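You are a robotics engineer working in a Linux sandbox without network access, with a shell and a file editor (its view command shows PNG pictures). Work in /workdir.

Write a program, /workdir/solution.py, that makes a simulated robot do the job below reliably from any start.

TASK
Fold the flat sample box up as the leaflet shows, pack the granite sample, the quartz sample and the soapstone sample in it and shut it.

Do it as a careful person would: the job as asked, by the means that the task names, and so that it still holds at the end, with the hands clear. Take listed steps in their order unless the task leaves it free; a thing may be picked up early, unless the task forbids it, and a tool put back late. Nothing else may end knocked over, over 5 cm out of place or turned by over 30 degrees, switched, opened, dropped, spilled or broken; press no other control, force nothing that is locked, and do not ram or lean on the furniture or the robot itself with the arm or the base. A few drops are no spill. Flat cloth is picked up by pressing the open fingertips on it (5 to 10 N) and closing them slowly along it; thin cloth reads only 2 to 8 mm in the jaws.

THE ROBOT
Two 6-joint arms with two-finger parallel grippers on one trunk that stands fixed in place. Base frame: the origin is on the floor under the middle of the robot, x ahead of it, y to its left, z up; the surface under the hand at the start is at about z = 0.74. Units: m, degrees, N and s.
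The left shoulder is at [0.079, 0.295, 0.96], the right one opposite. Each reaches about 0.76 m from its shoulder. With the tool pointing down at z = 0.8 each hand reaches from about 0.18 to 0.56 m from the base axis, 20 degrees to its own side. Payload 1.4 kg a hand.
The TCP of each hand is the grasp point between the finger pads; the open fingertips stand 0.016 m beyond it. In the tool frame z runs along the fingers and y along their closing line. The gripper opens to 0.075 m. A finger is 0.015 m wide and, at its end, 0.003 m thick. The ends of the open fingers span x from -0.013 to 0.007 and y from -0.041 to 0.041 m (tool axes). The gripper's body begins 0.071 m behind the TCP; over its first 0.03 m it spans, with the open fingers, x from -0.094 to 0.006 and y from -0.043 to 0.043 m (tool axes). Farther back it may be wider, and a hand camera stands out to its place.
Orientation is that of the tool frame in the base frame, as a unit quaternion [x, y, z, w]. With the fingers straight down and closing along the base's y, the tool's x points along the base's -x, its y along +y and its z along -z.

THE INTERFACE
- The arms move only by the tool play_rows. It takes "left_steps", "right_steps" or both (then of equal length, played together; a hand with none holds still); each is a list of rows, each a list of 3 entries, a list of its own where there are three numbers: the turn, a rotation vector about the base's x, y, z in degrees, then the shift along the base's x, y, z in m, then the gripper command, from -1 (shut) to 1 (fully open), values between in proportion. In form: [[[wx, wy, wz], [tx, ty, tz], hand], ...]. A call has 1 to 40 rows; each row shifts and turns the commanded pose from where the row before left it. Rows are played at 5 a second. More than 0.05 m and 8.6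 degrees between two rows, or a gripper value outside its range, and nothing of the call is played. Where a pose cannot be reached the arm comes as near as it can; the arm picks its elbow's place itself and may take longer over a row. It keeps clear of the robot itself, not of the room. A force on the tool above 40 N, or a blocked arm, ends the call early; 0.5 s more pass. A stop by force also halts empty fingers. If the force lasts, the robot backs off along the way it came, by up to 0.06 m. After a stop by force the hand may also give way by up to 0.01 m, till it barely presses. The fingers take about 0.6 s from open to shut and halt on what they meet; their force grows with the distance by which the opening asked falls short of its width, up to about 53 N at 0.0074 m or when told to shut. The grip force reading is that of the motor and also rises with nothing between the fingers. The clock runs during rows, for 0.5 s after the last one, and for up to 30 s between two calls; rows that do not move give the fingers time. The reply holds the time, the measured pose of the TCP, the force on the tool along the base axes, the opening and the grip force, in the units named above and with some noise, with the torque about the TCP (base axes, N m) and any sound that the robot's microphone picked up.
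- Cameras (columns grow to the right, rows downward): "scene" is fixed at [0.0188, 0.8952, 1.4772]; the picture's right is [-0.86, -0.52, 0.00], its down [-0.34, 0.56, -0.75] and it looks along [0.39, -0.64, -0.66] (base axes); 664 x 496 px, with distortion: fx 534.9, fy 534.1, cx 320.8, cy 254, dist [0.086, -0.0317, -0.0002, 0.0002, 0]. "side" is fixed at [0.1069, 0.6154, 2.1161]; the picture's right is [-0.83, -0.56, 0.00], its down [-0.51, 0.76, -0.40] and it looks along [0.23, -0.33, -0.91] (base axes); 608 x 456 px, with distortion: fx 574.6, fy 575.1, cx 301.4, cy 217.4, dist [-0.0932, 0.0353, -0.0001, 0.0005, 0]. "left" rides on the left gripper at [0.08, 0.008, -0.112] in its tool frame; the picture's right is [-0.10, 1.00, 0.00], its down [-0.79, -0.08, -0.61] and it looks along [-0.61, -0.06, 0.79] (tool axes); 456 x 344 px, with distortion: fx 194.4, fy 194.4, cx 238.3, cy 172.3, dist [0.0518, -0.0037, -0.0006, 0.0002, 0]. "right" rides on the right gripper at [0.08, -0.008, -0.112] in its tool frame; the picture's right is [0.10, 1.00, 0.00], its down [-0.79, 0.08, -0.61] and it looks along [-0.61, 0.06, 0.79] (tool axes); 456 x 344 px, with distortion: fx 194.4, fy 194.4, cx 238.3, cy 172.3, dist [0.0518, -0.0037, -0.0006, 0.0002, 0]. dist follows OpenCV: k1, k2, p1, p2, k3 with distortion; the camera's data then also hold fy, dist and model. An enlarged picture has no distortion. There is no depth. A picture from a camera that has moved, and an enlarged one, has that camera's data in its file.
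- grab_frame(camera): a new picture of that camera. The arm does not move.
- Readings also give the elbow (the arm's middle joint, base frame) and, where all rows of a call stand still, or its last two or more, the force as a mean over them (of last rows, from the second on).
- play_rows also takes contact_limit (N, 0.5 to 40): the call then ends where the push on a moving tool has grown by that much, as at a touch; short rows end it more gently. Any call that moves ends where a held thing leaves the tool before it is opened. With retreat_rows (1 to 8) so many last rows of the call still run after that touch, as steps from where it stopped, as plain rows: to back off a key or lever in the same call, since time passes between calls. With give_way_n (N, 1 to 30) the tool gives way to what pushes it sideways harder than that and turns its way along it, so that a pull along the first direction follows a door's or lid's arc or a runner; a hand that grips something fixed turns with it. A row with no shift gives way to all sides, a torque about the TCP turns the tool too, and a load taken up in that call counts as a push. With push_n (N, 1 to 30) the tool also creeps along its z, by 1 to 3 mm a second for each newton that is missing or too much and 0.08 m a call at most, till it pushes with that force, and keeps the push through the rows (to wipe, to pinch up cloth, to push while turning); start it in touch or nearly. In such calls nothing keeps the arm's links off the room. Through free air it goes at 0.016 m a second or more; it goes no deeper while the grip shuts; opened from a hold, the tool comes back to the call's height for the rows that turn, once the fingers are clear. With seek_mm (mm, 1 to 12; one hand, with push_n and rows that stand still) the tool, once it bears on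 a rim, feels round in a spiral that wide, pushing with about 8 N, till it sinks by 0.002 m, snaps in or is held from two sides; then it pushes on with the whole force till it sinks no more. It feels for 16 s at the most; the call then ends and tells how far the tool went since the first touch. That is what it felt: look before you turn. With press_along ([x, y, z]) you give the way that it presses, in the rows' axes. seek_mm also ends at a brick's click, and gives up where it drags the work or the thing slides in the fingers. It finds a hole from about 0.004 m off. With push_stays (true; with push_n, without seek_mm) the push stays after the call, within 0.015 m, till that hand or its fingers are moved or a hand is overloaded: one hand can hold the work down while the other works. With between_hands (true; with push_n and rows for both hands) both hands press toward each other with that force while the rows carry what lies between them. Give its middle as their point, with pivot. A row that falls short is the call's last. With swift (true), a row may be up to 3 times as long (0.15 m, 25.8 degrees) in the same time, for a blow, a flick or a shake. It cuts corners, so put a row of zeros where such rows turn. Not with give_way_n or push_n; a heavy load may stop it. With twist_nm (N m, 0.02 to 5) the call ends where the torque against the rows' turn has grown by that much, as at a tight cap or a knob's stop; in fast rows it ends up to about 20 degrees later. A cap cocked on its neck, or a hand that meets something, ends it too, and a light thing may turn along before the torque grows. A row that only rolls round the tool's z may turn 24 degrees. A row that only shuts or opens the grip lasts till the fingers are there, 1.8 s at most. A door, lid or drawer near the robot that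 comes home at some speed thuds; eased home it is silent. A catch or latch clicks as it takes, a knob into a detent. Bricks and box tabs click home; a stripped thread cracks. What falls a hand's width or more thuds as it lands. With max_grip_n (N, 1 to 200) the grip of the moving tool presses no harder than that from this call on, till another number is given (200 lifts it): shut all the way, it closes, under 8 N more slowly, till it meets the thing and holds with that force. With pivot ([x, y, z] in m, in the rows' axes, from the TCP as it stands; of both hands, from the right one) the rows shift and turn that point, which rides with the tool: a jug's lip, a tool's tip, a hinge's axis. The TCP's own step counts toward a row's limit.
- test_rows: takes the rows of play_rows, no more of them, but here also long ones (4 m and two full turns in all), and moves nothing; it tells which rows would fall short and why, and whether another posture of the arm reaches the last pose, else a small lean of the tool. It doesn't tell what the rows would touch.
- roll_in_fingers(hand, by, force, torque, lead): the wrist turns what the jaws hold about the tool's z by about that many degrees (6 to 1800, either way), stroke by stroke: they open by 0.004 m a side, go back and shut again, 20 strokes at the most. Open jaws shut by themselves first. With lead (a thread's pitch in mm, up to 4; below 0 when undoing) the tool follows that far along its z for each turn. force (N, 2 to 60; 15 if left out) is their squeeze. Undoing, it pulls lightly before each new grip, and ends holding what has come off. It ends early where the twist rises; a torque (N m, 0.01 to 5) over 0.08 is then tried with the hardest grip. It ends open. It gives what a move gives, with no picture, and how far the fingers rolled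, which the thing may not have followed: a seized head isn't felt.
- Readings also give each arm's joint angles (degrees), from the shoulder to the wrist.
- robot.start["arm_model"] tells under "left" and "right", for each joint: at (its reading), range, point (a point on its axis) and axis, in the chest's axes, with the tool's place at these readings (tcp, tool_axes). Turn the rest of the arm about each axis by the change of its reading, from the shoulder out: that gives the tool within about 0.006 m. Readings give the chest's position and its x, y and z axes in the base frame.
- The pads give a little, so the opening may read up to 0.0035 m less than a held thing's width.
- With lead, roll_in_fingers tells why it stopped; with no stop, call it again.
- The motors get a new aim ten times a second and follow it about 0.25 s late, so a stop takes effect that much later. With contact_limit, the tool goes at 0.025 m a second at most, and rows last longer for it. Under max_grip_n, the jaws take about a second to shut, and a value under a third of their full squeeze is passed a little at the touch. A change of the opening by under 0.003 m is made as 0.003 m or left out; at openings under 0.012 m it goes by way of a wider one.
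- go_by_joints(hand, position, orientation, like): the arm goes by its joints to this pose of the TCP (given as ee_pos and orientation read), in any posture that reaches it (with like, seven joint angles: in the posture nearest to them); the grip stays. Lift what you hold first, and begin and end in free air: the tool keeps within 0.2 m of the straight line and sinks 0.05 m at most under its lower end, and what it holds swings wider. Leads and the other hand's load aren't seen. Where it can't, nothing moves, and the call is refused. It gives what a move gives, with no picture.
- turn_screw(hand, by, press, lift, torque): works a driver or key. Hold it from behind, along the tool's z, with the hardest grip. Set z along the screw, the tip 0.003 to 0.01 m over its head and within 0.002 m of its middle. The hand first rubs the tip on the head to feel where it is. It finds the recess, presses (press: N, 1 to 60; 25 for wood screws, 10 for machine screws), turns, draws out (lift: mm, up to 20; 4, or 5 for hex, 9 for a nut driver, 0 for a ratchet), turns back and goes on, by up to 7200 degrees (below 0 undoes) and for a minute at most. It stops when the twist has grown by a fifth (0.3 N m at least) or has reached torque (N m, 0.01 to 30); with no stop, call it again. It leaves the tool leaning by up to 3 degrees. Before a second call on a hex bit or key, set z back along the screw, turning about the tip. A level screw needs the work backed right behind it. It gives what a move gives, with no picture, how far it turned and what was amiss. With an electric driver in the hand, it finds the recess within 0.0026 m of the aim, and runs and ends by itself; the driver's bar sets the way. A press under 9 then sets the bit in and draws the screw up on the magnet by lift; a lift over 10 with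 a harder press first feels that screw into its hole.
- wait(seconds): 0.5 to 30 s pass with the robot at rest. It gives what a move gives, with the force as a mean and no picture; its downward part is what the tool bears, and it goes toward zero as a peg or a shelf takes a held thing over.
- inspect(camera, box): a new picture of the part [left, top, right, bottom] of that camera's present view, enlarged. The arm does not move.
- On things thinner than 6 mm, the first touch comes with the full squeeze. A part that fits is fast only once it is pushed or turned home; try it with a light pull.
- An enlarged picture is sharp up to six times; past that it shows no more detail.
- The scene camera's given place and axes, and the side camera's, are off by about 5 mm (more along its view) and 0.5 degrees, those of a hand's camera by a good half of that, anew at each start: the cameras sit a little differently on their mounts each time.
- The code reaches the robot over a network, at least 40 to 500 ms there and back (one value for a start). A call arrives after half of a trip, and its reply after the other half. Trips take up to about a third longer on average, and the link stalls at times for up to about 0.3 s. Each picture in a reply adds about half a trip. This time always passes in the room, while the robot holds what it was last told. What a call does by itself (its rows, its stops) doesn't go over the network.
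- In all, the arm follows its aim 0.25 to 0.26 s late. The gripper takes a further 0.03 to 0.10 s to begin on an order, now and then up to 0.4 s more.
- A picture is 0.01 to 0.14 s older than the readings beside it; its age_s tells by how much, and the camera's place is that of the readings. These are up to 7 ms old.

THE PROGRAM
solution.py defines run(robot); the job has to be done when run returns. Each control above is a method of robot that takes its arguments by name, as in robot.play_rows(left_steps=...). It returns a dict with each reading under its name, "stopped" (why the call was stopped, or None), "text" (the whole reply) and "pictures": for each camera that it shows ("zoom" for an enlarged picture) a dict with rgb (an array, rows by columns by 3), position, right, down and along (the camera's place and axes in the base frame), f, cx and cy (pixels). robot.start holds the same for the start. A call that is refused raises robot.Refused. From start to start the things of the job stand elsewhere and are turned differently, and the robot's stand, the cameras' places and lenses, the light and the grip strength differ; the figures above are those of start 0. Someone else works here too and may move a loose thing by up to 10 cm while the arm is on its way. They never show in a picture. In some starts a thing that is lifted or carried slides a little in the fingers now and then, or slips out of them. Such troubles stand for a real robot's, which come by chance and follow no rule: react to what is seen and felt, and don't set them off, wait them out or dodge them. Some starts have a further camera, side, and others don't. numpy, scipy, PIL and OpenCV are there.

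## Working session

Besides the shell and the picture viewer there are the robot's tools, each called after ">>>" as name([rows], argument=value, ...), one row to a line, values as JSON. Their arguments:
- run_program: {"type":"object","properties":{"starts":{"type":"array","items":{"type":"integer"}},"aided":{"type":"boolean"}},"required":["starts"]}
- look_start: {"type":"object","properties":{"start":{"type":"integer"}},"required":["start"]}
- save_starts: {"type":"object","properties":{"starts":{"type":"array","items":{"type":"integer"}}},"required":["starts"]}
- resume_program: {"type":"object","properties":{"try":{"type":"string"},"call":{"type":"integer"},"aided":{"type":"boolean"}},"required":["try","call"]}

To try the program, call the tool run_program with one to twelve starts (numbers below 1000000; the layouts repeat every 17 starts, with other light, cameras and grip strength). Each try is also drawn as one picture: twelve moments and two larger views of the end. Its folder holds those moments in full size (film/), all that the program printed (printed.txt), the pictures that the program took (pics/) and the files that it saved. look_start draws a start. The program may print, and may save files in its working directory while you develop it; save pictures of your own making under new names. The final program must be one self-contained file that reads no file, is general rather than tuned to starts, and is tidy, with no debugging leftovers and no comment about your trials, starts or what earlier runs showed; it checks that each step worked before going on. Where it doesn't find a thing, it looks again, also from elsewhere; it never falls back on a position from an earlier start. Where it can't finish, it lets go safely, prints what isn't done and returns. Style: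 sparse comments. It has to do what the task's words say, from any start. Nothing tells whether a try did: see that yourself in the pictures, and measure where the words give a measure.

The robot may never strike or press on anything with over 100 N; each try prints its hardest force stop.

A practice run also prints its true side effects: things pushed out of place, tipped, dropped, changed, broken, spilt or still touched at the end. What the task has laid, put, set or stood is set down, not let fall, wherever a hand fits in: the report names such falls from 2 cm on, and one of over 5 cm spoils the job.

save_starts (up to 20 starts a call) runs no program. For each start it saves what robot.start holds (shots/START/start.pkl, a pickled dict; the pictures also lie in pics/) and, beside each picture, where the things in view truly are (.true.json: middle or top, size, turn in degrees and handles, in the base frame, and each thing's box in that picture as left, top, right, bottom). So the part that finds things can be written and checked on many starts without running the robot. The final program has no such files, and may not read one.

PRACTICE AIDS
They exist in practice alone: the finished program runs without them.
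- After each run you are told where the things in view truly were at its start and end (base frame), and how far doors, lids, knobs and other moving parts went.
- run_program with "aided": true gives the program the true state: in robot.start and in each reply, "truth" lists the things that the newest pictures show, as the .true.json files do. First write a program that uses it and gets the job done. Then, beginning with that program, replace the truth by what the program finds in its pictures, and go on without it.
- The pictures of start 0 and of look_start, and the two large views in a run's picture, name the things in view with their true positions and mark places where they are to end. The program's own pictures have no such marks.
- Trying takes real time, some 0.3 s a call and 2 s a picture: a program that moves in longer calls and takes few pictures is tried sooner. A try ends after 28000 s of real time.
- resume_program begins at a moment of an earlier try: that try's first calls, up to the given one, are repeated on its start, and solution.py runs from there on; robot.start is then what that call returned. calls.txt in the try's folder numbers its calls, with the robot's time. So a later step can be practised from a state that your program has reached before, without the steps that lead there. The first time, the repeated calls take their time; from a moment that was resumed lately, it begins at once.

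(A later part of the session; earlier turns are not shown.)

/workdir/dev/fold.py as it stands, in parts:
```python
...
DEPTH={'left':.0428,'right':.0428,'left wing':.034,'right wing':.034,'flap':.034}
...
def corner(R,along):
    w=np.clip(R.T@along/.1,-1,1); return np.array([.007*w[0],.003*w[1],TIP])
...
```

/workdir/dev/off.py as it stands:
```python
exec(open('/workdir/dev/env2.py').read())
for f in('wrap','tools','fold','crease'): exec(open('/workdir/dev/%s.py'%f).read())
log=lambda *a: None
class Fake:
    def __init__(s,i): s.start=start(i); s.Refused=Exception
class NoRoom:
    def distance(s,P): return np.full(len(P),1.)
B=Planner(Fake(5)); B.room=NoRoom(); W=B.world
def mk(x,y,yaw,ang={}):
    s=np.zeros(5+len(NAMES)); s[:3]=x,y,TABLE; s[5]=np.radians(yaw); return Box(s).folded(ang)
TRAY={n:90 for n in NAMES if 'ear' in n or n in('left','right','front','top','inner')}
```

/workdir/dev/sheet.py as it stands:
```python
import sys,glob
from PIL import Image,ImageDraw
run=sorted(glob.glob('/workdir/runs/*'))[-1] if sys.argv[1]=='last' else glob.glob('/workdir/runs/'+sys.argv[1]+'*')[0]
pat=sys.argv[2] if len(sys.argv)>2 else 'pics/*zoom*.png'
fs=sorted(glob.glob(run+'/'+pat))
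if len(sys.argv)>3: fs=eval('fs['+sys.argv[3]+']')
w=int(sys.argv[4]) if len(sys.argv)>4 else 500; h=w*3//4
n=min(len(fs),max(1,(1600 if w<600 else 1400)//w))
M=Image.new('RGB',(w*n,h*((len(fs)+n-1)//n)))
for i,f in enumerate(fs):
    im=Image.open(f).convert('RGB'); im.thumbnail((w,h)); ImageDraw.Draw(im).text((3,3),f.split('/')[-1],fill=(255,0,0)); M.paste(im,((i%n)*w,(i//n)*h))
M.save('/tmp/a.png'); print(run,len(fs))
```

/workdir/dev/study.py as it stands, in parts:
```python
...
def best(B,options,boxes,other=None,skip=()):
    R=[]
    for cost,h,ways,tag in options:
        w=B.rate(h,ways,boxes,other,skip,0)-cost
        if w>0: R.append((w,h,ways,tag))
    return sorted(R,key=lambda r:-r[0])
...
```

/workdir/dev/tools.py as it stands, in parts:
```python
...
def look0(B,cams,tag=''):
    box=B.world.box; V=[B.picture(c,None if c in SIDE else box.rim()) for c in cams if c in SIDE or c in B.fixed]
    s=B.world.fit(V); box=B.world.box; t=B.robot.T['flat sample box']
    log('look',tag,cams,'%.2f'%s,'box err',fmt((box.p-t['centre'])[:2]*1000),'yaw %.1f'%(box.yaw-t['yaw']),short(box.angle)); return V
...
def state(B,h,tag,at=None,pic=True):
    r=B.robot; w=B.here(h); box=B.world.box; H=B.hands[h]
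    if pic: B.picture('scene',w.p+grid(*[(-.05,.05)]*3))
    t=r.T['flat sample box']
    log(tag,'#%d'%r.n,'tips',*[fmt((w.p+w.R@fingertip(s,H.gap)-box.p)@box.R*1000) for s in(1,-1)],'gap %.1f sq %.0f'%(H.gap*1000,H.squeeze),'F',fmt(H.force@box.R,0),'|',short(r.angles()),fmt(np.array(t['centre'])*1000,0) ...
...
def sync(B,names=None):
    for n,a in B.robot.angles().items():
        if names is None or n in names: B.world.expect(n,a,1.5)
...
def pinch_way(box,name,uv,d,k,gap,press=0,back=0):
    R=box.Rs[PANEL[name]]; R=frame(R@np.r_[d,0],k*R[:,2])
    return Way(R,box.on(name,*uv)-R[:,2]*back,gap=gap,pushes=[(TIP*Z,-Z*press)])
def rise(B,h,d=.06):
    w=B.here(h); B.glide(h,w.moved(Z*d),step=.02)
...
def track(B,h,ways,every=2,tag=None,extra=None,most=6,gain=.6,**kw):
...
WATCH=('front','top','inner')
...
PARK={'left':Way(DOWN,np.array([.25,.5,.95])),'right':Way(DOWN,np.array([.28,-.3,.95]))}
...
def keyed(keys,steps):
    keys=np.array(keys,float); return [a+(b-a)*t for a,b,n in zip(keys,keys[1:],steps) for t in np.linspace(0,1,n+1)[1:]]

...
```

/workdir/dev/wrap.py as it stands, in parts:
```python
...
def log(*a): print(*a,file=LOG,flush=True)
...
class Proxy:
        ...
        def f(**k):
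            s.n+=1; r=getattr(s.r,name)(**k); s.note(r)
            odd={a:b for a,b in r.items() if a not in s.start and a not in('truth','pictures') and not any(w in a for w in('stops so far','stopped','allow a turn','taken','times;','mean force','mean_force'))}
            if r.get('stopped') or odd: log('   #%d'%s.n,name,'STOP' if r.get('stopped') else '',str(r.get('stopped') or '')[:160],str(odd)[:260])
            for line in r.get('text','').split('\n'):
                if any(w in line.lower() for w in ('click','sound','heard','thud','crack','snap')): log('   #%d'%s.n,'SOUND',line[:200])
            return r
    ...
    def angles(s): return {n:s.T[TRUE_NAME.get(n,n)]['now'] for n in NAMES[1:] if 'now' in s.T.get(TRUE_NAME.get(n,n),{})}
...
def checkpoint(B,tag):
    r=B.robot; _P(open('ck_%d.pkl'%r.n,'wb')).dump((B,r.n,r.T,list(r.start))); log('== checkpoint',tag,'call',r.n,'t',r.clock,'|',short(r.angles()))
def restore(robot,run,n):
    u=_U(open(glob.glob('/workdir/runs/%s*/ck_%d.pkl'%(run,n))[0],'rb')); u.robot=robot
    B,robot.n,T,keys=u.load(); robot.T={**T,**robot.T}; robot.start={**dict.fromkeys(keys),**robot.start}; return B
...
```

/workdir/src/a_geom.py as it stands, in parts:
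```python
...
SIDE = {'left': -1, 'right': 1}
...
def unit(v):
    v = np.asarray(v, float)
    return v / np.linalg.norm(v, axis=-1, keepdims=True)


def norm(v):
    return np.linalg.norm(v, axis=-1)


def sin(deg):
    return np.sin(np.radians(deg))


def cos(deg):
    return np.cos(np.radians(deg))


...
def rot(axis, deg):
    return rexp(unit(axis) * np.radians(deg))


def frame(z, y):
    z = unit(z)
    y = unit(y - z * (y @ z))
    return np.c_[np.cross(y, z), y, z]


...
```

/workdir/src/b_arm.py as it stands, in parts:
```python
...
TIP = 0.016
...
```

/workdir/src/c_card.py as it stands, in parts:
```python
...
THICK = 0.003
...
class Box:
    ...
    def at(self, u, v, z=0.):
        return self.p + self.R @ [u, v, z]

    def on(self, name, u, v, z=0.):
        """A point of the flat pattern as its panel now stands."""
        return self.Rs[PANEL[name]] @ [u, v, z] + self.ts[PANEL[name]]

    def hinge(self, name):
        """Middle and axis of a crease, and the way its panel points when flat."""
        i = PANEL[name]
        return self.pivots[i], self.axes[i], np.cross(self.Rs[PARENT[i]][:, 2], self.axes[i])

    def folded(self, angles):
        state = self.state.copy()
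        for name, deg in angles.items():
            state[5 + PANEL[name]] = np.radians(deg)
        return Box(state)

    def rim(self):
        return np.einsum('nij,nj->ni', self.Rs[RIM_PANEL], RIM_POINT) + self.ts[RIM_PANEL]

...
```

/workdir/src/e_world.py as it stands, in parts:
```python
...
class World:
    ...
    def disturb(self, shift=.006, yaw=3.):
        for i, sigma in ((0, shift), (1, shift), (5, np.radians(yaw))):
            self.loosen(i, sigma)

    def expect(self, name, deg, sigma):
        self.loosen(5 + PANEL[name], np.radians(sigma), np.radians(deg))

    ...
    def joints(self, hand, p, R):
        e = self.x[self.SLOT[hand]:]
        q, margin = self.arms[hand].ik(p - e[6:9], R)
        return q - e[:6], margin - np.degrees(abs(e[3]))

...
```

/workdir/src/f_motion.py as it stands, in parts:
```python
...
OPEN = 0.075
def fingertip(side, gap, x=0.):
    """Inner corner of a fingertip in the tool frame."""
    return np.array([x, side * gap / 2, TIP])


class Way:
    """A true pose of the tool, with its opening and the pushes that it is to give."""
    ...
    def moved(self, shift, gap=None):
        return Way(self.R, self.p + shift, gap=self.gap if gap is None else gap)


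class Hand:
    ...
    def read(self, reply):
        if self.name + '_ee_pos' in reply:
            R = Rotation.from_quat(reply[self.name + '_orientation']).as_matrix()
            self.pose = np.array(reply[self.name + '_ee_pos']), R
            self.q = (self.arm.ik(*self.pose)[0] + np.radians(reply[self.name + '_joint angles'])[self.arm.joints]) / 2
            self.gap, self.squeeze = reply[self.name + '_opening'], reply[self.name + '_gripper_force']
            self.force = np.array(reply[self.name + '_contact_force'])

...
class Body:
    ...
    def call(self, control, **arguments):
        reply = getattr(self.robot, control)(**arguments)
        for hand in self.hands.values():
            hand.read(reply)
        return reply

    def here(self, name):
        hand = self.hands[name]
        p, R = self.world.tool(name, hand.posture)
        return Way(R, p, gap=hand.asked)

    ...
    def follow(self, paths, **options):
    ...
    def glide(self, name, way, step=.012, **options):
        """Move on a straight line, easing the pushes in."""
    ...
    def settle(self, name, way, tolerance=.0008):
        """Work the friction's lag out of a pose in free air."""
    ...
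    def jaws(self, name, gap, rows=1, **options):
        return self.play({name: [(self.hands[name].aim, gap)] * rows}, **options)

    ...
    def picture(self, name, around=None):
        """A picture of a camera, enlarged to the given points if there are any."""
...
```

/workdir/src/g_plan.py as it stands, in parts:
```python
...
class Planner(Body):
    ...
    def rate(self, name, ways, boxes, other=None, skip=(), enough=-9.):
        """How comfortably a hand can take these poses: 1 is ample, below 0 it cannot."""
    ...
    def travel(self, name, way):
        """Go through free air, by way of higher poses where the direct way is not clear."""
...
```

```bash
cd /workdir; cat > dev/crease.py <<'EOF'
class Lever:
    """One finger pins the parent panel, the other takes the free edge round the crease."""
    TILT=30
    def __init__(s,box,name,stance,rest):
        s.along,s.skew,s.k=stance; s.L=DEPTH[name]; s.rest=rest
        piv,s.ax,s.out=box.hinge(name); s.a=min(s.L+.003,OPEN-.006-s.L*cos(max(rest-6,0)))
        s.pin=piv+s.ax*s.along-s.out*s.a+Z*THICK/2; s.tilt0=np.clip(s.chord(rest)[0]-11,-2.3,s.TILT)
    def chord(s,th):
        e=np.array([s.a+s.L*cos(th)+.0015*sin(th),s.L*sin(th)-.0015*cos(th)-.0015]); return np.degrees(np.arctan2(e[1],e[0])),norm(e)
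    def shape(s,th):
        slope,length=s.chord(th); tilt=min(s.TILT,s.tilt0+slope-s.chord(s.rest)[0])
        if th>90+tilt: return tilt,(s.a*sin(th)+.0015*(1+cos(th)))/sin(th-tilt)
        return tilt,length*cos(slope-tilt)
    def way(s,tilt,gap,up=0,N=0,T=0*Z,ask=None,seat=0,P=0):
        R=rot(s.ax,tilt)@rot(s.out,s.skew)@frame(-Z,s.k*s.out); x=.007*np.sign(-R[2,0])*min(1,abs(s.skew)/3)
        inner,outer=fingertip(-s.k,gap,x),fingertip(s.k,gap,x)
        return Way(R,s.pin+Z*up,at=inner+[0,-s.k*.003*np.clip(tilt/5,0,1),0],gap=gap if ask is None else ask,pushes=[(inner,-Z*N-T),(outer,T-Z*seat-s.out*P)])
    def bent(s,th,ask=None):
        tilt,gap=s.shape(th); share=min(1,(th-s.rest)/(5+.6*s.rest))
        return s.way(tilt,gap,0,24,rot(s.ax,th)@Z*6*share,gap-.002*(th<120) if ask is None else ask,P=np.interp(th,(60,130),(8,3))*share)
def crease_plan(B,name):
    box=B.world.box; bs=[box.folded({name:a}) for a in(0,80,150)]; O=[]
    for h,s in itertools.product(SIDE,itertools.product((0,.025,-.025),(0,8,-8,16,-16),(1,-1))):
        O.append((abs(s[1])/50+abs(s[0])*3,h,[Lever(box,name,s,0).bent(0),Lever(box,name,s,14).bent(80),Lever(box,name,s,70).bent(160)],s))
    h,_,s=best(B,O,bs); return h,s
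SPRING=((0,10,27,45,78,105,148,170),(0,0,9,20,42,58,83,96))
def crease(B,name,want,squeeze=15):
    W=B.world; robot=B.robot; h,s=crease_plan(B,name); H=B.hands[h]; B.travel(h,Lever(W.box,name,s,0).way(-2.3,OPEN,.06)); W.disturb(); look0(B,[h])
    for attempt in range(9):
        rest=max(W.box.angle[name],0)
        if rest>want-3: break
        V=Lever(W.box,name,s,rest); B.glide(h,V.way(V.tilt0,OPEN,.015)); W.disturb(.003,1); look0(B,[h]); V=Lever(W.box,name,s,rest); t0=V.tilt0; seat=(t0<-2)*1.
        B.settle(h,V.way(t0,OPEN,.004),.0015); B.follow({h:[V.way(t0,OPEN,0,3,seat=3*seat),V.way(t0,OPEN,0,16,seat=8*seat)]},pace=.01); th=rest; seen=[]
        if rest<12:
            B.jaws(h,0,max_grip_n=squeeze); slack=H.gap-V.shape(rest)[1]; seen=[(H.gap,H.squeeze)]
            while th<35 and slack>-.012:
                ok=B.follow({h:[V.bent(t,0) for t in th+np.arange(1.5,10,1.5)]},pace=.01); seen.append((H.gap,H.squeeze))
                if not ok or H.gap<V.shape(th+9)[1]+slack-.007: th+=4; break
                th+=9
        else:
            goal=min(np.interp(want,*SPRING[::-1]),80 if rest<33 else 180 if V.a>V.L else 125); n=int((goal-rest)/3)+2
            ok=B.follow({h:[V.bent(t) for t in np.linspace(rest,goal,n)]},pace=.01); th=goal; seen=[(H.gap,H.squeeze),(V.shape(th)[1],0)]
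            if ok and goal>125: B.call('wait',seconds=2)
        state(B,h,'%s rest %.0f to %.0f %s'%(name,rest,th,' '.join('%.1f/%.0f'%(g*1000,q) for g,q in seen)))
        tilt=V.shape(th)[0]; B.follow({h:[V.way(tilt,g,0,14) for g in np.linspace(H.gap,OPEN,int((OPEN-H.gap)/.012)+2)[1:]]+[V.way(tilt,OPEN,0,3),V.way(tilt,OPEN,.015)]},max_grip_n=200); H.trim*=0
        W.disturb(.003,1); W.expect(name,max(rest,np.interp(th,*SPRING)),4); look0(B,[h,'scene'],'true %.0f'%robot.angles()[name])
    rise(B,h); state(B,h,'end'); checkpoint(B,name)
EOF
cat dev/fold.py dev/crease.py - <<'EOF' | ./mk.sh
def run(robot):
    robot=Proxy(robot); B=restore(robot,'051',515); W=B.world; sync(B)
    try:
        crease(B,'right wing',94); crease(B,'flap',58); B.travel('left',PARK['left']); look0(B,['scene','side']); checkpoint(B,'creased')
    except Exception: log(traceback.format_exc())
EOF
```

```text
(no output)
```

>>> resume_program(try="051_start5", call=515, aided=true)

```text
start 5: the program ran to its end; ended at 1110 s after 190 calls; force stops 1, the hardest at 43 N; side effects: none; picture: runs/052_start5/film.png
truly, at the start (base frame, m): flat sample box middle [0.427, 0.203, 0.741], turned -82.0 degrees; granite sample middle [0.448, -0.008, 0.764], turned -106.0 degrees; flat sample box inside top [0.429, 0.203, 0.743], turned -82.0 degrees; quartz sample middle [0.424, -0.082, 0.764], turned -111.0 degrees; soapstone sample middle [0.4, -0.157, 0.764], turned -107.0 degrees; stone sample board middle [0.424, -0.082, 0.747], turned -108.0 degrees; flat sample box wall top middle [0.3, 0.186, 0.741], turned to -0.0 degrees (shut 90.0, open 0.0); flat sample box inner wall middle [0.276, 0.182, 0.741], turned to 0.0 degrees (shut 90.0, open 0.0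); flat sample box front wall middle [0.325, 0.189, 0.741], turned to -0.0 degrees (shut 90.0, open 0.0); flat sample box right front ear middle [0.339, 0.072, 0.741], turned to -0.0 degrees (shut 90.0, open 0.0); flat sample box right side middle [0.443, 0.086, 0.741], turned to 0.0 degrees (shut 90.0, open 0.0); flat sample box left front ear middle [0.307, 0.306, 0.741], turned to -0.0 degrees (shut 90.0, open 0.0); flat sample box left side middle [0.411, 0.32, 0.741], turned to 0.0 degrees (shut 90.0, open 0.0); flat sample box back wall middle [0.53, 0.217, 0.741], turned to -0.0 degrees (shut 90.0, open 0.0); flat sample box right back ear middle [0.545, 0.1, 0.741], turned to 0.0 degrees (shut 90.0, open 0.0); flat sample box left back ear middle [0.513, 0.334, 0.741], turned to 0.0 degrees (shut 90.0, open 0.0)
truly, at the end (base frame, m): flat sample box middle [0.401, 0.367, 0.741], turned -173.0 degrees; granite sample middle [0.4, 0.355, 0.753], turned 7.0 degrees; flat sample box inside top [0.401, 0.365, 0.743], turned -173.0 degrees; quartz sample middle [0.346, 0.346, 0.753], turned 7.0 degrees; soapstone sample middle [0.453, 0.366, 0.753], turned 7.0 degrees; flat sample box wall top middle [0.391, 0.445, 0.784], turned to 92.2 degrees (shut 90.0, open 0.0); flat sample box front wall middle [0.391, 0.448, 0.763], turned to 89.3 degrees (shut 90.0, open 0.0); flat sample box inner wall middle [0.392, 0.441, 0.763], turned to 86.8 degrees (shut 90.0, open 0.0); flat sample box right side middle [0.305, 0.355, 0.763], turned to 89.4 degrees (shut 90.0, open 0.0); flat sample box right back ear middle [0.339, 0.279, 0.763], turned to 86.2 degrees (shut 90.0, open 0.0); flat sample box left side middle [0.496, 0.378, 0.763], turned to 91.7 degrees (shut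 90.0, open 0.0); stone sample board middle [0.422, -0.083, 0.747], turned -107.0 degrees; flat sample box back wall middle [0.414, 0.264, 0.741], turned to 0.0 degrees (shut 90.0, open 0.0); flat sample box left back ear middle [0.482, 0.297, 0.762], turned to 87.9 degrees (shut 90.0, open 0.0); flat sample box right lid wing middle [0.337, 0.153, 0.758], turned to 97.2 degrees (shut 90.0, open 0.0); flat sample box lid middle [0.426, 0.167, 0.741], turned to -0.0 degrees (shut 90.0, open 0.0)
truly, parts that move: flat sample box wall top turns from 90 (shut) to 0 (open) degrees: -0 at the start, -0 to 92.3 on the way, 92.2 at the end; flat sample box inner wall turns from 90 (shut) to 0 (open) degrees: 0 at the start, 0 to 86.8 on the way, 86.8 at the end; flat sample box front wall turns from 90 (shut) to 0 (open) degrees: -0 at the start, -0 to 89.3 on the way, 89.3 at the end; flat sample box right front ear turns from 90 (shut) to 0 (open) degrees: -0 at the start, -0 to -0 on the way, -0 at the end; flat sample box right side turns from 90 (shut) to 0 (open) degrees: 0 at the start, 0 to 89.4 on the way, 89.4 at the end; flat sample box left front ear turns from 90 (shut) to 0 (open) degrees: -0 at the start, -0 to -0 on the way, -0 at the end; flat sample box left side turns from 90 (shut) to 0 (open) degrees: 0 at the start, 0 to 91.8 on the way, 91.7 at the end; flat sample box back wall turns from 90 (shut) to 0 (open) degrees: -0 at the start, -0 to -0 on the way, 0 at the end
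```

```bash
cd /workdir; ./lg 260 s | tail -40
```

```text
right wing rest 14 to 80 51.3/4 52.8/0 #569 tips [65.8 203.8 9.4] [109.3 204.0 36.5] gap 51.3 sq 4 F [10 -2 24] | left=92 lw=92 right=89 rw=62 [400 372 742] -172.0 0
look true 29 ['left', 'scene'] 0.47 box err [0.4 -2.5] yaw -1.1 left=89 lw=90 right=92 rw=30
look  ['left'] 0.46 box err [0.3 -2.9] yaw -0.9 left=89 lw=90 right=92 rw=30
right wing rest 30 to 80 52.4/1 53.6/0 #581 tips [63.5 203.7 8.4] [110.7 203.7 31.1] gap 52.4 sq 1 F [9 -2 26] | left=92 lw=92 right=89 rw=65 [400 371 742] -173.0 0
look true 32 ['left', 'scene'] 0.47 box err [0.2 -1.5] yaw -0.1 flap=-1 left=89 lw=90 right=93 rw=30
look  ['left'] 0.30 box err [0.7 -1.9] yaw 0.1 flap=-1 left=89 lw=90 right=93 rw=30
right wing rest 30 to 80 52.3/0 53.6/0 #592 tips [57.8 206.6 8.2] [105.4 206.4 29.9] gap 52.3 sq 0 F [10 -3 26] | left=92 lw=92 right=89 rw=79 [400 371 742] -173.0 0
look true 39 ['left', 'scene'] 0.48 box err [0.0 -1.7] yaw -0.2 flap=-1 left=89 lw=90 right=93 rw=36
look  ['left'] 0.36 box err [0.5 -1.7] yaw 0.0 flap=-1 left=89 lw=90 right=93 rw=36
right wing rest 36 to 167 12.0/0 12.5/0 #605 tips [60.3 204.8 9.6] [70.6 204.8 15.7] gap 12.0 sq 0 F [8 -2 26] | left=92 lw=92 right=89 rw=162 [400 371 742] -173.0 0
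look true 92 ['left', 'scene'] 0.54 box err [0.2 -2.0] yaw 0.0 flap=-1 left=89 lw=90 right=93 rw=89
look  ['left'] 0.67 box err [0.2 -2.5] yaw 0.1 flap=-1 left=89 lw=90 right=93 rw=89
right wing rest 89 to 167 13.8/0 12.5/0 #617 tips [52.8 210.7 9.3] [64.9 210.5 16.1] gap 13.8 sq 0 F [7 -1 27] | left=92 lw=92 right=89 rw=164 [400 371 741] -173.0 0
look true 97 ['left', 'scene'] 0.54 box err [-0.1 -2.4] yaw -0.3 flap=-1 left=89 lw=90 right=93 rw=94
end #622 tips [56.1 210.5 71.7] [120.3 211.0 109.5] gap 74.5 sq 0 F [-4 2 -2] | left=92 lw=92 right=89 rw=97 [400 371 741] -173.0 0
== checkpoint right wing call 622 t 982.1 | left=92 lw=92 right=89 rw=97
best 0.93 left (-0.025, 0, -1)
look  ['left'] 0.70 box err [-0.7 -3.8] yaw 0.1 flap=-1 left=89 lw=90 right=93 rw=94
look  ['left'] 0.71 box err [-0.3 -3.9] yaw -0.1 flap=-1 left=89 lw=90 right=93 rw=94
flap rest 0 to 36 67.6/13 67.2/11 66.6/15 65.3/16 63.6/14 #637 tips [-27.2 247.2 9.7] [-26.6 307.9 28.4] gap 63.6 sq 14 F [-1 6 23] | flap=36 left=92 lw=92 right=89 rw=97 [400 369 741] -173.0 0
look true 14 ['left', 'scene'] 0.54 box err [0.0 -1.6] yaw -0.3 lid=1 flap=13 left=89 lw=90 right=93 rw=94
look  ['left'] 0.71 box err [-1.0 -2.7] yaw -0.0 lid=1 flap=13 left=89 lw=90 right=93 rw=94
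flap rest 13 to 80 49.4/0 52.8/0 #649 tips [-28.6 249.5 10.6] [-27.9 291.7 36.3] gap 49.4 sq 0 F [-2 6 23] | flap=80 left=92 lw=92 right=89 rw=97 [401 367 741] -173.0 0
look true 40 ['left', 'scene'] 0.57 box err [-0.7 -0.8] yaw -0.3 lid=1 flap=41 left=89 lw=90 right=93 rw=94
look  ['left'] 0.48 box err [-1.9 -3.0] yaw 0.1 lid=1 flap=40 left=89 lw=90 right=93 rw=94
flap rest 41 to 105 38.4/0 41.5/0 #661 tips [-29.7 250.6 10.8] [-29.0 283.3 30.9] gap 38.4 sq 0 F [1 5 23] | flap=97 left=92 lw=92 right=89 rw=97 [401 367 741] -173.0 0
look true 50 ['left', 'scene'] 0.53 box err [-0.7 -1.1] yaw -0.3 lid=1 flap=53 left=89 lw=89 right=93 rw=94
look  ['left'] 0.57 box err [-2.0 -3.6] yaw 0.1 lid=1 flap=51 left=89 lw=89 right=93 rw=94
flap rest 53 to 105 41.2/0 41.5/0 #673 tips [-29.4 247.8 10.9] [-28.6 283.3 31.9] gap 41.2 sq 0 F [0 5 26] | flap=96 left=92 lw=92 right=89 rw=97 [401 367 741] -173.0 0
look true 52 ['left', 'scene'] 0.54 box err [-0.5 -1.4] yaw -0.3 lid=1 flap=53 left=89 lw=89 right=93 rw=94
look  ['left'] 0.55 box err [-1.5 -3.6] yaw 0.1 lid=1 flap=52 left=89 lw=89 right=93 rw=94
flap rest 53 to 105 40.0/0 41.5/0 #685 tips [-29.0 247.8 10.8] [-28.4 282.2 31.1] gap 40.0 sq 0 F [-0 6 24] | flap=98 left=92 lw=92 right=89 rw=97 [401 367 741] -173.0 0
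look true 54 ['left', 'scene'] 0.55 box err [-0.4 -1.6] yaw -0.3 back=-1 lid=1 flap=54 left=89 lw=89 right=93 rw=94
look  ['left'] 0.61 box err [-1.2 -3.7] yaw 0.1 back=-1 lid=1 flap=53 left=89 lw=89 right=93 rw=94
flap rest 54 to 105 38.6/0 41.5/0 #697 tips [-25.5 246.7 10.9] [-24.9 279.9 30.5] gap 38.6 sq 0 F [0 6 23] | flap=102 left=92 lw=92 right=89 rw=97 [401 367 741] -173.0 0
look true 56 ['left', 'scene'] 0.57 box err [-0.3 -1.7] yaw -0.2 back=-1 lid=1 flap=55 left=89 lw=89 right=93 rw=94
end #702 tips [-25.6 248.5 74.0] [-26.5 313.2 111.8] gap 75.0 sq 0 F [0 -1 -2] | flap=56 left=92 lw=92 right=89 rw=97 [401 367 741] -173.0 0
== checkpoint flap call 702 t 1104.9 | flap=56 left=92 lw=92 right=89 rw=97
look  ['scene', 'side'] 0.62 box err [-0.1 -1.4] yaw -0.2 back=-1 lid=1 flap=52 left=89 lw=89 right=93 rw=94
== checkpoint creased call 705 t 1109.3 | flap=56 left=92 lw=92 right=89 rw=97
```

```bash
cd /workdir; ./lg 260 s | head -14
```

```text
best 1.00 left (0, 0, -1)
look  ['left'] 0.87 box err [-2.5 -1.8] yaw -0.4 left=92 lw=92 right=89 rw=2
look  ['left'] 0.91 box err [-2.3 -1.8] yaw -0.0 left=92 lw=92 right=89 rw=2
   #524 play_rows STOP stopped in row 7 (left hand): the force on the tool passed its limit at 43 N {}
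right wing rest 2 to 2 0.0/43 #526 tips [118.5 207.9 4.5] [118.5 207.9 4.5] gap 0.0 sq 43 F [1 -1 1] | left=92 lw=92 right=89 [398 367 741] -174.0 0
look true 0 ['left', 'scene'] 0.56 box err [0.2 -2.1] yaw -0.0 left=90 lw=91 right=92 rw=-2
look  ['left'] 0.86 box err [-0.9 -3.4] yaw -0.2 left=90 lw=91 right=92 rw=-2
right wing rest 0 to 36 67.5/10 67.0/15 66.6/13 65.3/14 63.7/13 #542 tips [59.0 208.4 7.7] [120.3 208.1 25.0] gap 63.7 sq 13 F [8 -1 26] | left=92 lw=92 right=89 rw=35 [401 372 742] -172.0 0
look true 14 ['left', 'scene'] 0.53 box err [0.2 -1.5] yaw -0.4 left=89 lw=90 right=92 rw=11
look  ['left'] 0.72 box err [0.0 -2.2] yaw -0.3 left=89 lw=90 right=92 rw=11
right wing rest 11 to 38 63.3/10 62.0/12 60.8/12 59.0/10 #557 tips [64.5 202.9 7.4] [122.2 203.1 19.8] gap 59.0 sq 10 F [11 -3 28] | left=92 lw=92 right=89 rw=43 [400 372 742] -172.0 0
look true 18 ['left', 'scene'] 0.55 box err [0.3 -2.3] yaw -0.9 left=89 lw=90 right=92 rw=14
look  ['left'] 0.75 box err [0.3 -2.7] yaw -0.7 left=89 lw=90 right=92 rw=14
right wing rest 14 to 80 51.3/4 52.8/0 #569 tips [65.8 203.8 9.4] [109.3 204.0 36.5] gap 51.3 sq 4 F [10 -2 24] | left=92 lw=92 right=89 rw=62 [400 372 742] -172.0 0
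```

```bash
cd /workdir; cat > /tmp/m.py <<'EOF'
exec(open('/workdir/dev/off.py').read())
for Q in((.40,.367,-173),(.37,.37,-175),(.37,.32,-175),(.37,.27,-175)):
  box=mk(*Q,{**TRAY,'left wing':92,'right wing':92,'flap':56}); print(Q)
  for tag,ang,pt in(('flat',{},.277),('60',{'back':60},.25),('90',{'back':90},.25),('120',{'back':90,'lid':30},.25),('s125',{'back':90,'lid':70},.25),('s100',{'back':90,'lid':75},.225),('s60',{'back':90,'lid':80},.185),('s10',{'back':90,'lid':80},.135)):
    b=box.folded(ang); o=''
    for u in(0,.06):
        P=b.on('lid',u,pt,-.0015)
        for tilt in(45,60,72):
            m=max((W.joints('right',P-R@Z*TIP,R)[1],az) for az in(0,-15,-30) for d in[rot(Z,az)@-box.v] for R in[frame(d*sin(tilt)-Z*cos(tilt),k*np.cross(Z,d))@rot(Z,r) for k in(1,-1) for r in(0,90)])
            o+='%4.0f(%3d)'%m
        o+=' |'
    print('%5s'%tag,o)
EOF
OMP_NUM_THREADS=1 python3 /tmp/m.py
```

```text
(0.4, 0.367, -173)
 flat   36(-30)  42(-30)  36(-15) |  44(-30)  46(-15)  30(  0) |
   60   22(-30)  32(-30)  36(-30) |  31(-30)  37(-30)  43(-30) |
   90   10(-30)  24(-30)  26(-30) |  19(-30)  29(-30)  32(-30) |
  120  -25(-15)  11(-15)  19(-15) |   4(-15)  20(-15)  25(-30) |
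 s125  -46(-15) -20(-15)  -0(-15) | -29(-15)   7(-15)  14(-15) |
 s100  -39(-15)  -3(-15)   8(-15) | -14(-15)  14(-15)  18(-15) |
  s60  -14(-15)  13(-15)  17(-15) |  11(-15)  20(-30)  24(-30) |
  s10   13(-30)  23(-30)  26(-30) |  21(-30)  28(-30)  31(-30) |
(0.37, 0.37, -175)
 flat   41(-30)  43(-15)  32(  0) |  46(-30)  44(  0)  31(  0) |
   60   28(-30)  36(-30)  39(-30) |  35(-30)  39(-30)  45(-30) |
   90   15(-15)  26(-30)  30(-30) |  21(-30)  31(-30)  33(-30) |
  120  -16(-15)  15(-15)  22(-15) |   8(-15)  22(-15)  27(-30) |
 s125  -47(-15) -12(-15)   6(-15) | -26(-15)   9(-15)  15(-15) |
 s100  -31(-15)   5(-15)  12(-15) | -10(-15)  15(-15)  20(-15) |
  s60    0(-15)  17(-15)  20(-15) |  13(-15)  23(-15)  26(-30) |
  s10   16(-30)  25(-30)  28(-30) |  23(-30)  30(-30)  32(-30) |
(0.37, 0.32, -175)
 flat   45(-30)  47(-15)  28(-15) |  49(-15)  40(  0)  30(  0) |
   60   34(-30)  40(-30)  45(-30) |  38(-30)  45(-30)  47(-15) |
   90   24(-30)  32(-30)  35(-30) |  30(-30)  34(-15)  40(-30) |
  120   13(-15)  25(-30)  29(-30) |  20(-30)  30(-30)  32(-30) |
 s125  -10(-15)  15(-15)  20(-15) |  11(-15)  22(-15)  26(-30) |
 s100    7(-15)  20(-15)  23(-15) |  17(-15)  26(-30)  28(-30) |
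  s60   17(-30)  26(-30)  28(-30) |  24(-30)  31(-30)  33(-30) |
  s10   26(-30)  32(-30)  34(-30) |  32(-30)  35(-30)  38(-15) |
(0.37, 0.27, -175)
 flat   49(-30)  44(-15)  31(-15) |  49(  0)  41(-15)  24(  0) |
   60   39(-30)  45(-30)  47(-15) |  42(-30)  48(-15)  40(-15) |
   90   29(-30)  37(-30)  41(-30) |  35(-30)  41(-30)  47(-30) |
  120   23(-30)  32(-30)  34(-30) |  29(-30)  34(-15)  40(-30) |
 s125   16(-15)  25(-30)  29(-30) |  22(-30)  30(-30)  32(-30) |
 s100   20(-30)  29(-30)  31(-30) |  26(-30)  32(-30)  35(-30) |
  s60   27(-30)  32(-30)  35(-30) |  32(-30)  36(-30)  39(-15) |
  s10   32(-30)  37(-30)  39(-15) |  35(-15)  42(-30)  41(  0) |
```

```bash
cd /workdir; cat > dev/shut.py <<'EOF'
SWEEP=[(296,5,48,0,0),(283,5,48,-1,-2),(280,5,48,-3,-1),(280,6,48,-3,1),(276,32,48,-2.5,1.2),(250,52,52,-1.2,.5),(215,85,57,-1.2,.5),(163,120,60,-1.2,0),(113,112,60,-2,-.5),(80,86,60,-3,-1),(53,80,60,-3.5,-1.5),(20,79,60,-3,-2),(-10,79,60,-2,-1.5)]
def sweep_ways(box,stance,keys):
    u,az,k=stance; d=rot(Z,az)@-box.v; out=[]
    for v,z,t,fv,fz in keys:
        R=frame(d*sin(t)-Z*cos(t),np.cross(Z,d))@rot(Z,90*k); f=box.R@[0,fv,fz]; at=corner(R,np.cross(box.u,box.R@[0,v-81.5,z-30])*.003)*[0,1,1]
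        out.append(Way(R,box.at(u,v/1000,z/1000),at=at,gap=0,pushes=[(at,f)]))
    return out
def horn_way(box,lean,N,f=0,up=0):
    R=rot(box.u,lean)@frame(-Z,np.cross(-Z,box.v)); at=np.array([-.007,0,TIP])
    return Way(R,box.at(0,-.0805,.0468+up),at=at,gap=.04,pushes=[(at,-Z*N-box.v*f),(np.array([.007,0,0]),box.v*f)])
def shut1(B):
    global WATCH; WATCH=('back','lid','flap','left wing','right wing'); W=B.world; box=W.box
    O=[(abs(s[1])/100+abs(s[0]-.03)*3,'right',sweep_ways(box,s,[SWEEP[1],SWEEP[7],SWEEP[-1]]),s) for s in itertools.product((0,.03,.05),(0,-15,-25),(1,-1))]
    _,_,s=best(B,O,[box,box.folded({'back':40,'lid':22}),box.folded({'back':90,'lid':70})])
    log('horn',[B.rate('left',[horn_way(box,l,0)],[box.folded({'back':90,'lid':70})]) for l in(0,20,42)])
    B.travel('right',sweep_ways(box,s,SWEEP[:1])[0].moved(Z*.05+box.v*.02)); B.travel('left',horn_way(box,42,0,up=.04)); W.disturb(.003,1); look0(B,['left','right']); box=W.box
    B.settle('left',horn_way(box,42,0,up=.005)); B.follow({'left':[horn_way(box,42,n) for n in(3,8,15)]},pace=.01); state(B,'left','horn')
    B.settle('right',sweep_ways(box,s,SWEEP[:1])[0].moved(Z*.003),.002)
    e=track(B,'right',sweep_ways(box,s,keyed(SWEEP[:5],(1,1,1,3))),6,'lift',gain=0,pace=.01); state(B,'right','lifted')
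    e=track(B,'right',sweep_ways(box,s,keyed(SWEEP[4:10],(3,3,4,4,4))),3,'up',most=2,gain=.4,pace=.012); state(B,'right','up'); checkpoint(B,'up %s %s'%(s,e))
    e=track(B,'right',sweep_ways(box,s,keyed(SWEEP[9:],(3,3,3))),1,'over',extra=e,most=3,gain=.4,pace=.012); B.picture('scene',W.box.folded({'back':90,'lid':70}).rim()); checkpoint(B,'over %s %s'%(s,e))
EOF
cat dev/fold.py dev/shut.py - <<'EOF' | ./mk.sh
def run(robot):
    robot=Proxy(robot); B=restore(robot,'052',705); W=B.world; sync(B)
    try: shut1(B)
    except Exception: log(traceback.format_exc())
EOF
```

```text
(no output)
```

>>> resume_program(try="052_start5", call=705, aided=true)

```text
start 5: the program ran to its end; ended at 1155 s after 31 calls; force stops 1, the hardest at 43 N; side effects: sample box front is still touched; sample box lid is still touched; picture: runs/053_start5/film.png
truly, at the start (base frame, m): flat sample box middle [0.427, 0.203, 0.741], turned -82.0 degrees; granite sample middle [0.448, -0.008, 0.764], turned -106.0 degrees; flat sample box inside top [0.429, 0.203, 0.743], turned -82.0 degrees; quartz sample middle [0.424, -0.082, 0.764], turned -111.0 degrees; soapstone sample middle [0.4, -0.157, 0.764], turned -107.0 degrees; stone sample board middle [0.424, -0.082, 0.747], turned -108.0 degrees; flat sample box wall top middle [0.3, 0.186, 0.741], turned to -0.0 degrees (shut 90.0, open 0.0); flat sample box inner wall middle [0.276, 0.182, 0.741], turned to 0.0 degrees (shut 90.0, open 0.0); flat sample box front wall middle [0.325, 0.189, 0.741], turned to -0.0 degrees (shut 90.0, open 0.0); flat sample box right front ear middle [0.339, 0.072, 0.741], turned to -0.0 degrees (shut 90.0, open 0.0); flat sample box right side middle [0.443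, 0.086, 0.741], turned to 0.0 degrees (shut 90.0, open 0.0); flat sample box left front ear middle [0.307, 0.306, 0.741], turned to -0.0 degrees (shut 90.0, open 0.0); flat sample box left side middle [0.411, 0.32, 0.741], turned to 0.0 degrees (shut 90.0, open 0.0); flat sample box back wall middle [0.53, 0.217, 0.741], turned to -0.0 degrees (shut 90.0, open 0.0); flat sample box right back ear middle [0.545, 0.1, 0.741], turned to 0.0 degrees (shut 90.0, open 0.0); flat sample box left back ear middle [0.513, 0.334, 0.741], turned to 0.0 degrees (shut 90.0, open 0.0)
truly, at the end (base frame, m): flat sample box middle [0.401, 0.375, 0.741], turned -175.0 degrees; granite sample middle [0.399, 0.364, 0.753], turned 6.0 degrees; flat sample box inside top [0.402, 0.374, 0.743], turned -175.0 degrees; quartz sample middle [0.343, 0.365, 0.753], turned 5.0 degrees; soapstone sample middle [0.455, 0.38, 0.753], turned 7.0 degrees; flat sample box wall top middle [0.394, 0.453, 0.784], turned to 92.2 degrees (shut 90.0, open 0.0); flat sample box right lid wing middle [0.328, 0.345, 0.8], turned to 164.4 degrees (shut 90.0, open 0.0); flat sample box lid flap middle [0.396, 0.434, 0.816], turned to 56.2 degrees (shut 90.0, open 0.0); flat sample box front wall middle [0.394, 0.456, 0.763], turned to 90.6 degrees (shut 90.0, open 0.0); flat sample box inner wall middle [0.394, 0.449, 0.763], turned to 86.9 degrees (shut 90.0, open 0.0); flat sample box right side middle [0.305, 0.366, 0.763], turned to 89.6 degrees (shut 90.0, open 0.0); flat sample box lid middle [0.404, 0.348, 0.804], turned to 97.8 degrees (shut 90.0, open 0.0); flat sample box right back ear middle [0.333, 0.301, 0.763], turned to 115.8 degrees (shut 90.0, open 0.0); flat sample box back wall middle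 [0.41, 0.285, 0.761], turned to 64.6 degrees (shut 90.0, open 0.0); flat sample box left lid wing middle [0.48, 0.36, 0.799], turned to 160.3 degrees (shut 90.0, open 0.0); flat sample box left side middle [0.497, 0.384, 0.763], turned to 91.7 degrees (shut 90.0, open 0.0)
truly, parts that move: flat sample box wall top turns from 90 (shut) to 0 (open) degrees: -0 at the start, -0 to 92.2 on the way, 92.2 at the end; flat sample box inner wall turns from 90 (shut) to 0 (open) degrees: 0 at the start, 0 to 86.9 on the way, 86.9 at the end; flat sample box front wall turns from 90 (shut) to 0 (open) degrees: -0 at the start, -0 to 90.6 on the way, 90.6 at the end; flat sample box right front ear turns from 90 (shut) to 0 (open) degrees: -0 at the start, -0 to 89.7 on the way, 89.7 at the end; flat sample box right side turns from 90 (shut) to 0 (open) degrees: 0 at the start, 0 to 89.6 on the way, 89.6 at the end; flat sample box left front ear turns from 90 (shut) to 0 (open) degrees: -0 at the start, -0 to -0 on the way, -0 at the end; flat sample box left side turns from 90 (shut) to 0 (open) degrees: 0 at the start, 0 to 91.7 on the way, 91.7 at the end; flat sample box back wall turns from 90 (shut) to 0 (open) degrees: -0 at the start, -0 to 64.6 on the way, 64.6 at the end
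```

```bash
cd /workdir; ./lg 200 s | tail -40; python3 dev/sheet.py last 'pics/*zoom*.png' '-4:' 400
```

```text
best 0.56 right (0.05, -25, -1)
horn [1.0, 1.0, 1.0]
look  ['left', 'right'] 0.45 box err [0.0 -0.2] yaw -0.3 back=-4 lid=-4 flap=55 left=92 lw=92 right=88 rw=97
horn #715 tips [17.8 -81.1 48.9] [-22.2 -81.1 49.0] gap 40.0 sq 0 F [2 1 17] | flap=56 left=92 lw=92 right=89 rw=97 [401 367 741] -173.0 0
lift 0 miss [-1.3 4.5 -3.7] gap 0.0/0.0 sq 38 extra [0.0 0.0 0.0] lid=7 flap=62 lw=92 rw=97
lifted #719 tips [52.1 273.3 33.5] [52.1 273.3 33.5] gap 0.0 sq 38 F [1 5 -3] | lid=7 flap=62 left=92 lw=92 right=89 rw=97 [401 367 741] -173.0 0
up 0 miss [-1.4 -23.1 17.7] gap 0.0/0.0 sq 38 extra [0.0 0.0 0.0] lid=7 flap=69 lw=92 rw=97
up 3 miss [11.1 -52.5 33.8] gap 0.0/0.0 sq 38 extra [-0.7 -1.8 -0.6] lid=16 flap=71 lw=92 rw=97
up 6 miss [-0.9 11.8 -15.3] gap 0.0/0.0 sq 38 extra [-0.1 -2.0 -0.2] back=14 lid=55 flap=56 lw=92 rw=97
up 9 miss [-11.9 4.7 4.9] gap 0.0/0.0 sq 39 extra [0.5 -0.6 -0.1] back=13 lid=67 flap=56 lw=92 rw=97
up 12 miss [-4.5 6.1 -5.4] gap 0.0/0.0 sq 39 extra [-0.5 -0.8 -0.2] back=12 lid=89 flap=56 lw=92 rw=97
up 15 miss [15.0 -12.7 -4.2] gap 0.0/0.0 sq 38 extra [-0.7 -0.6 -0.4] back=14 lid=93 flap=56 lw=92 rw=97
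up #726 tips [35.5 93.7 88.3] [35.5 93.7 88.3] gap 0.0 sq 38 F [3 11 3] | back=14 lid=93 flap=56 left=92 lw=92 right=90 rw=97 [410 382 741] -168.0 0
== checkpoint up (0.05, -25, -1) [ 0.5497  1.7247 -0.8503] call 726 t 1145.0 | back=14 lid=93 flap=56 left=92 lw=92 right=90 rw=97
over 0 miss [23.3 -18.4 -5.6] gap 0.0/0.0 sq 38 extra [-0.7 -1.6 -0.9] back=18 lid=92 flap=56 lw=94 rw=97
over 1 miss [34.0 -25.4 -10.6] gap 0.0/0.0 sq 38 extra [-0.5 -2.7 -1.2] back=19 lid=91 flap=56 lw=94 rw=97
over 2 miss [41.0 -27.8 -12.9] gap 0.0/0.0 sq 39 extra [0.1 -2.7 -1.2] back=26 lid=88 flap=56 lw=101 rw=101
over 3 miss [1.8 7.1 -16.4] gap 0.0/0.0 sq 39 extra [1.2 -2.6 -1.0] back=52 lid=85 flap=56 lw=131 rw=136
over 4 miss [0.7 5.5 -11.1] gap 0.0/0.0 sq 38 extra [1.4 -2.1 -1.3] back=57 lid=87 flap=56 lw=140 rw=144
over 5 miss [-6.7 6.7 -4.4] gap 0.0/0.0 sq 38 extra [1.6 -1.5 -1.4] back=60 lid=92 flap=56 lw=149 rw=153
over 6 miss [-8.1 3.0 3.1] gap 0.0/0.0 sq 38 extra [1.5 -1.1 -1.4] back=62 lid=96 flap=56 lw=155 rw=159
over 7 miss [-10.2 3.9 4.5] gap 0.0/0.0 sq 39 extra [0.9 -1.3 -1.5] back=63 lid=97 flap=56 lw=158 rw=163
over 8 miss [-9.5 2.8 5.2] gap 0.0/0.0 sq 38 extra [0.4 -1.3 -1.5] back=65 lid=98 flap=56 lw=160 rw=164
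== checkpoint over (0.05, -25, -1) [-0.0213  1.4927 -1.5037] call 736 t 1154.7 | back=65 lid=98 flap=56 left=92 lw=160 right=90 rw=164
/workdir/runs/053_start5 4
```

View /tmp/a.png

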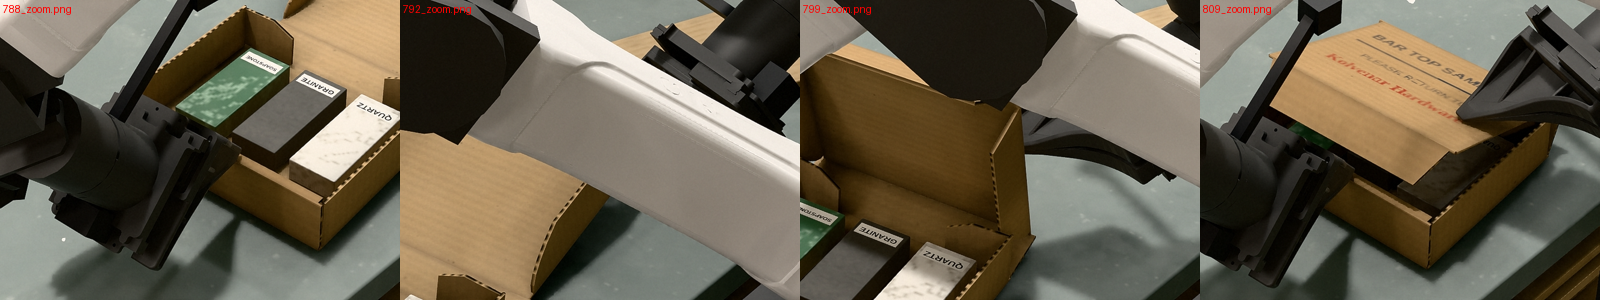

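```bash
cd /workdir; cat >> dev/shut.py <<'EOF'
def swing_ways(box,s,angles,gap,pull=1.):
    u,sk,k=s; out=[]
    for a in angles:
        b=box.folded({'back':a*.93,'lid':a*.07,'flap':np.interp(a,(0,40,100),(64,60,42))}); w=pinch_way(b,'flap',(u,.306),(sin(sk),-cos(sk)),k,gap)
        r=unit(w.p-box.at(u,.0815)); w.pushes=[(0*Z,(np.cross(box.u,r)*1.3*min(1,a/12)+r*min(1,a/12))*pull)]; out.append(w)
    return out
def raise_lid(B):
    global WATCH; WATCH=('back','lid','flap','left wing','right wing'); W=B.world; box=W.box; A=(0,50,98); h='left'
    O=[(abs(s[1])/100+abs(s[0])*3,h,swing_ways(box,s,A,.003),s) for s in itertools.product((0,.03,-.03),(0,15,-15,30,-30),(1,-1))]
    _,_,s=best(B,O,[box.folded({'back':a}) for a in A])
    w=swing_ways(box,s,[0],.035)[0]; B.travel(h,w.moved(-w.R[:,2]*.04)); W.disturb(.003,1); look0(B,[h]); box=W.box
    B.settle(h,swing_ways(box,s,[0],.035)[0],.002); B.jaws(h,0,max_grip_n=30); state(B,h,'pinched',pic=False)
    track(B,h,swing_ways(box,s,np.linspace(4,100,25),0),5,'swing',most=1.5,gain=.3,pace=.015); state(B,h,'up'); B.call('wait',seconds=2)
    B.follow({h:swing_ways(box,s,np.linspace(95,52,10),0,.3)}); B.jaws(h,.04,max_grip_n=200); w=B.here(h); B.glide(h,w.moved(-w.R[:,2]*.045)); state(B,h,'let go')
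    W.disturb(.004,1); W.expect('back',48,6); W.expect('lid',3,3); B.travel('left',horn_way(box,42,0,up=.04)); look0(B,['scene','side','left']); checkpoint(B,'raised')
SWEEP2=[(185,85,60,0,0),(150,85,60,-.3,.2),(115,84,60,-1.6,0),(84,82,60,-3,0),(53,80,60,-4,-1.5),(20,79,60,-3,-2),(-10,79,60,-2,-1.5)]
def shut2(B):
    global WATCH; WATCH=('back','lid','flap','left wing','right wing'); W=B.world; box=W.box
    O=[(abs(s[1])/100+abs(s[0]-.02)*3,'right',sweep_ways(box,s,[SWEEP2[0],SWEEP2[3],SWEEP2[-1]]),s) for s in itertools.product((0,.02,.04),(0,-15,-25),(1,-1))]
    _,_,s=best(B,O,[box,box.folded({'back':90,'lid':0}),box.folded({'back':90,'lid':70})])
    B.settle('left',horn_way(box,42,0,up=.005)); B.follow({'left':[horn_way(box,42,n) for n in(3,8,18)]},pace=.01)
    w=sweep_ways(box,s,SWEEP2[:1])[0]; B.travel('right',w.moved(box.v*.07)); B.glide('right',w); look0(B,['right','left']); box=W.box
    e=track(B,'right',sweep_ways(box,s,keyed(SWEEP2,(3,3,3,3,3,3))),2,'over',most=3,gain=.4,pace=.012); B.picture('scene',W.box.folded({'back':90,'lid':70}).rim()); state(B,'left','horn',pic=False); checkpoint(B,'over %s %s'%(s,e))
EOF
cat dev/fold.py dev/shut.py - <<'EOF' | ./mk.sh
def run(robot):
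    robot=Proxy(robot); B=restore(robot,'052',705); W=B.world; sync(B)
    try: raise_lid(B); shut2(B)
    except Exception: log(traceback.format_exc())
EOF
```

```text
(no output)
```

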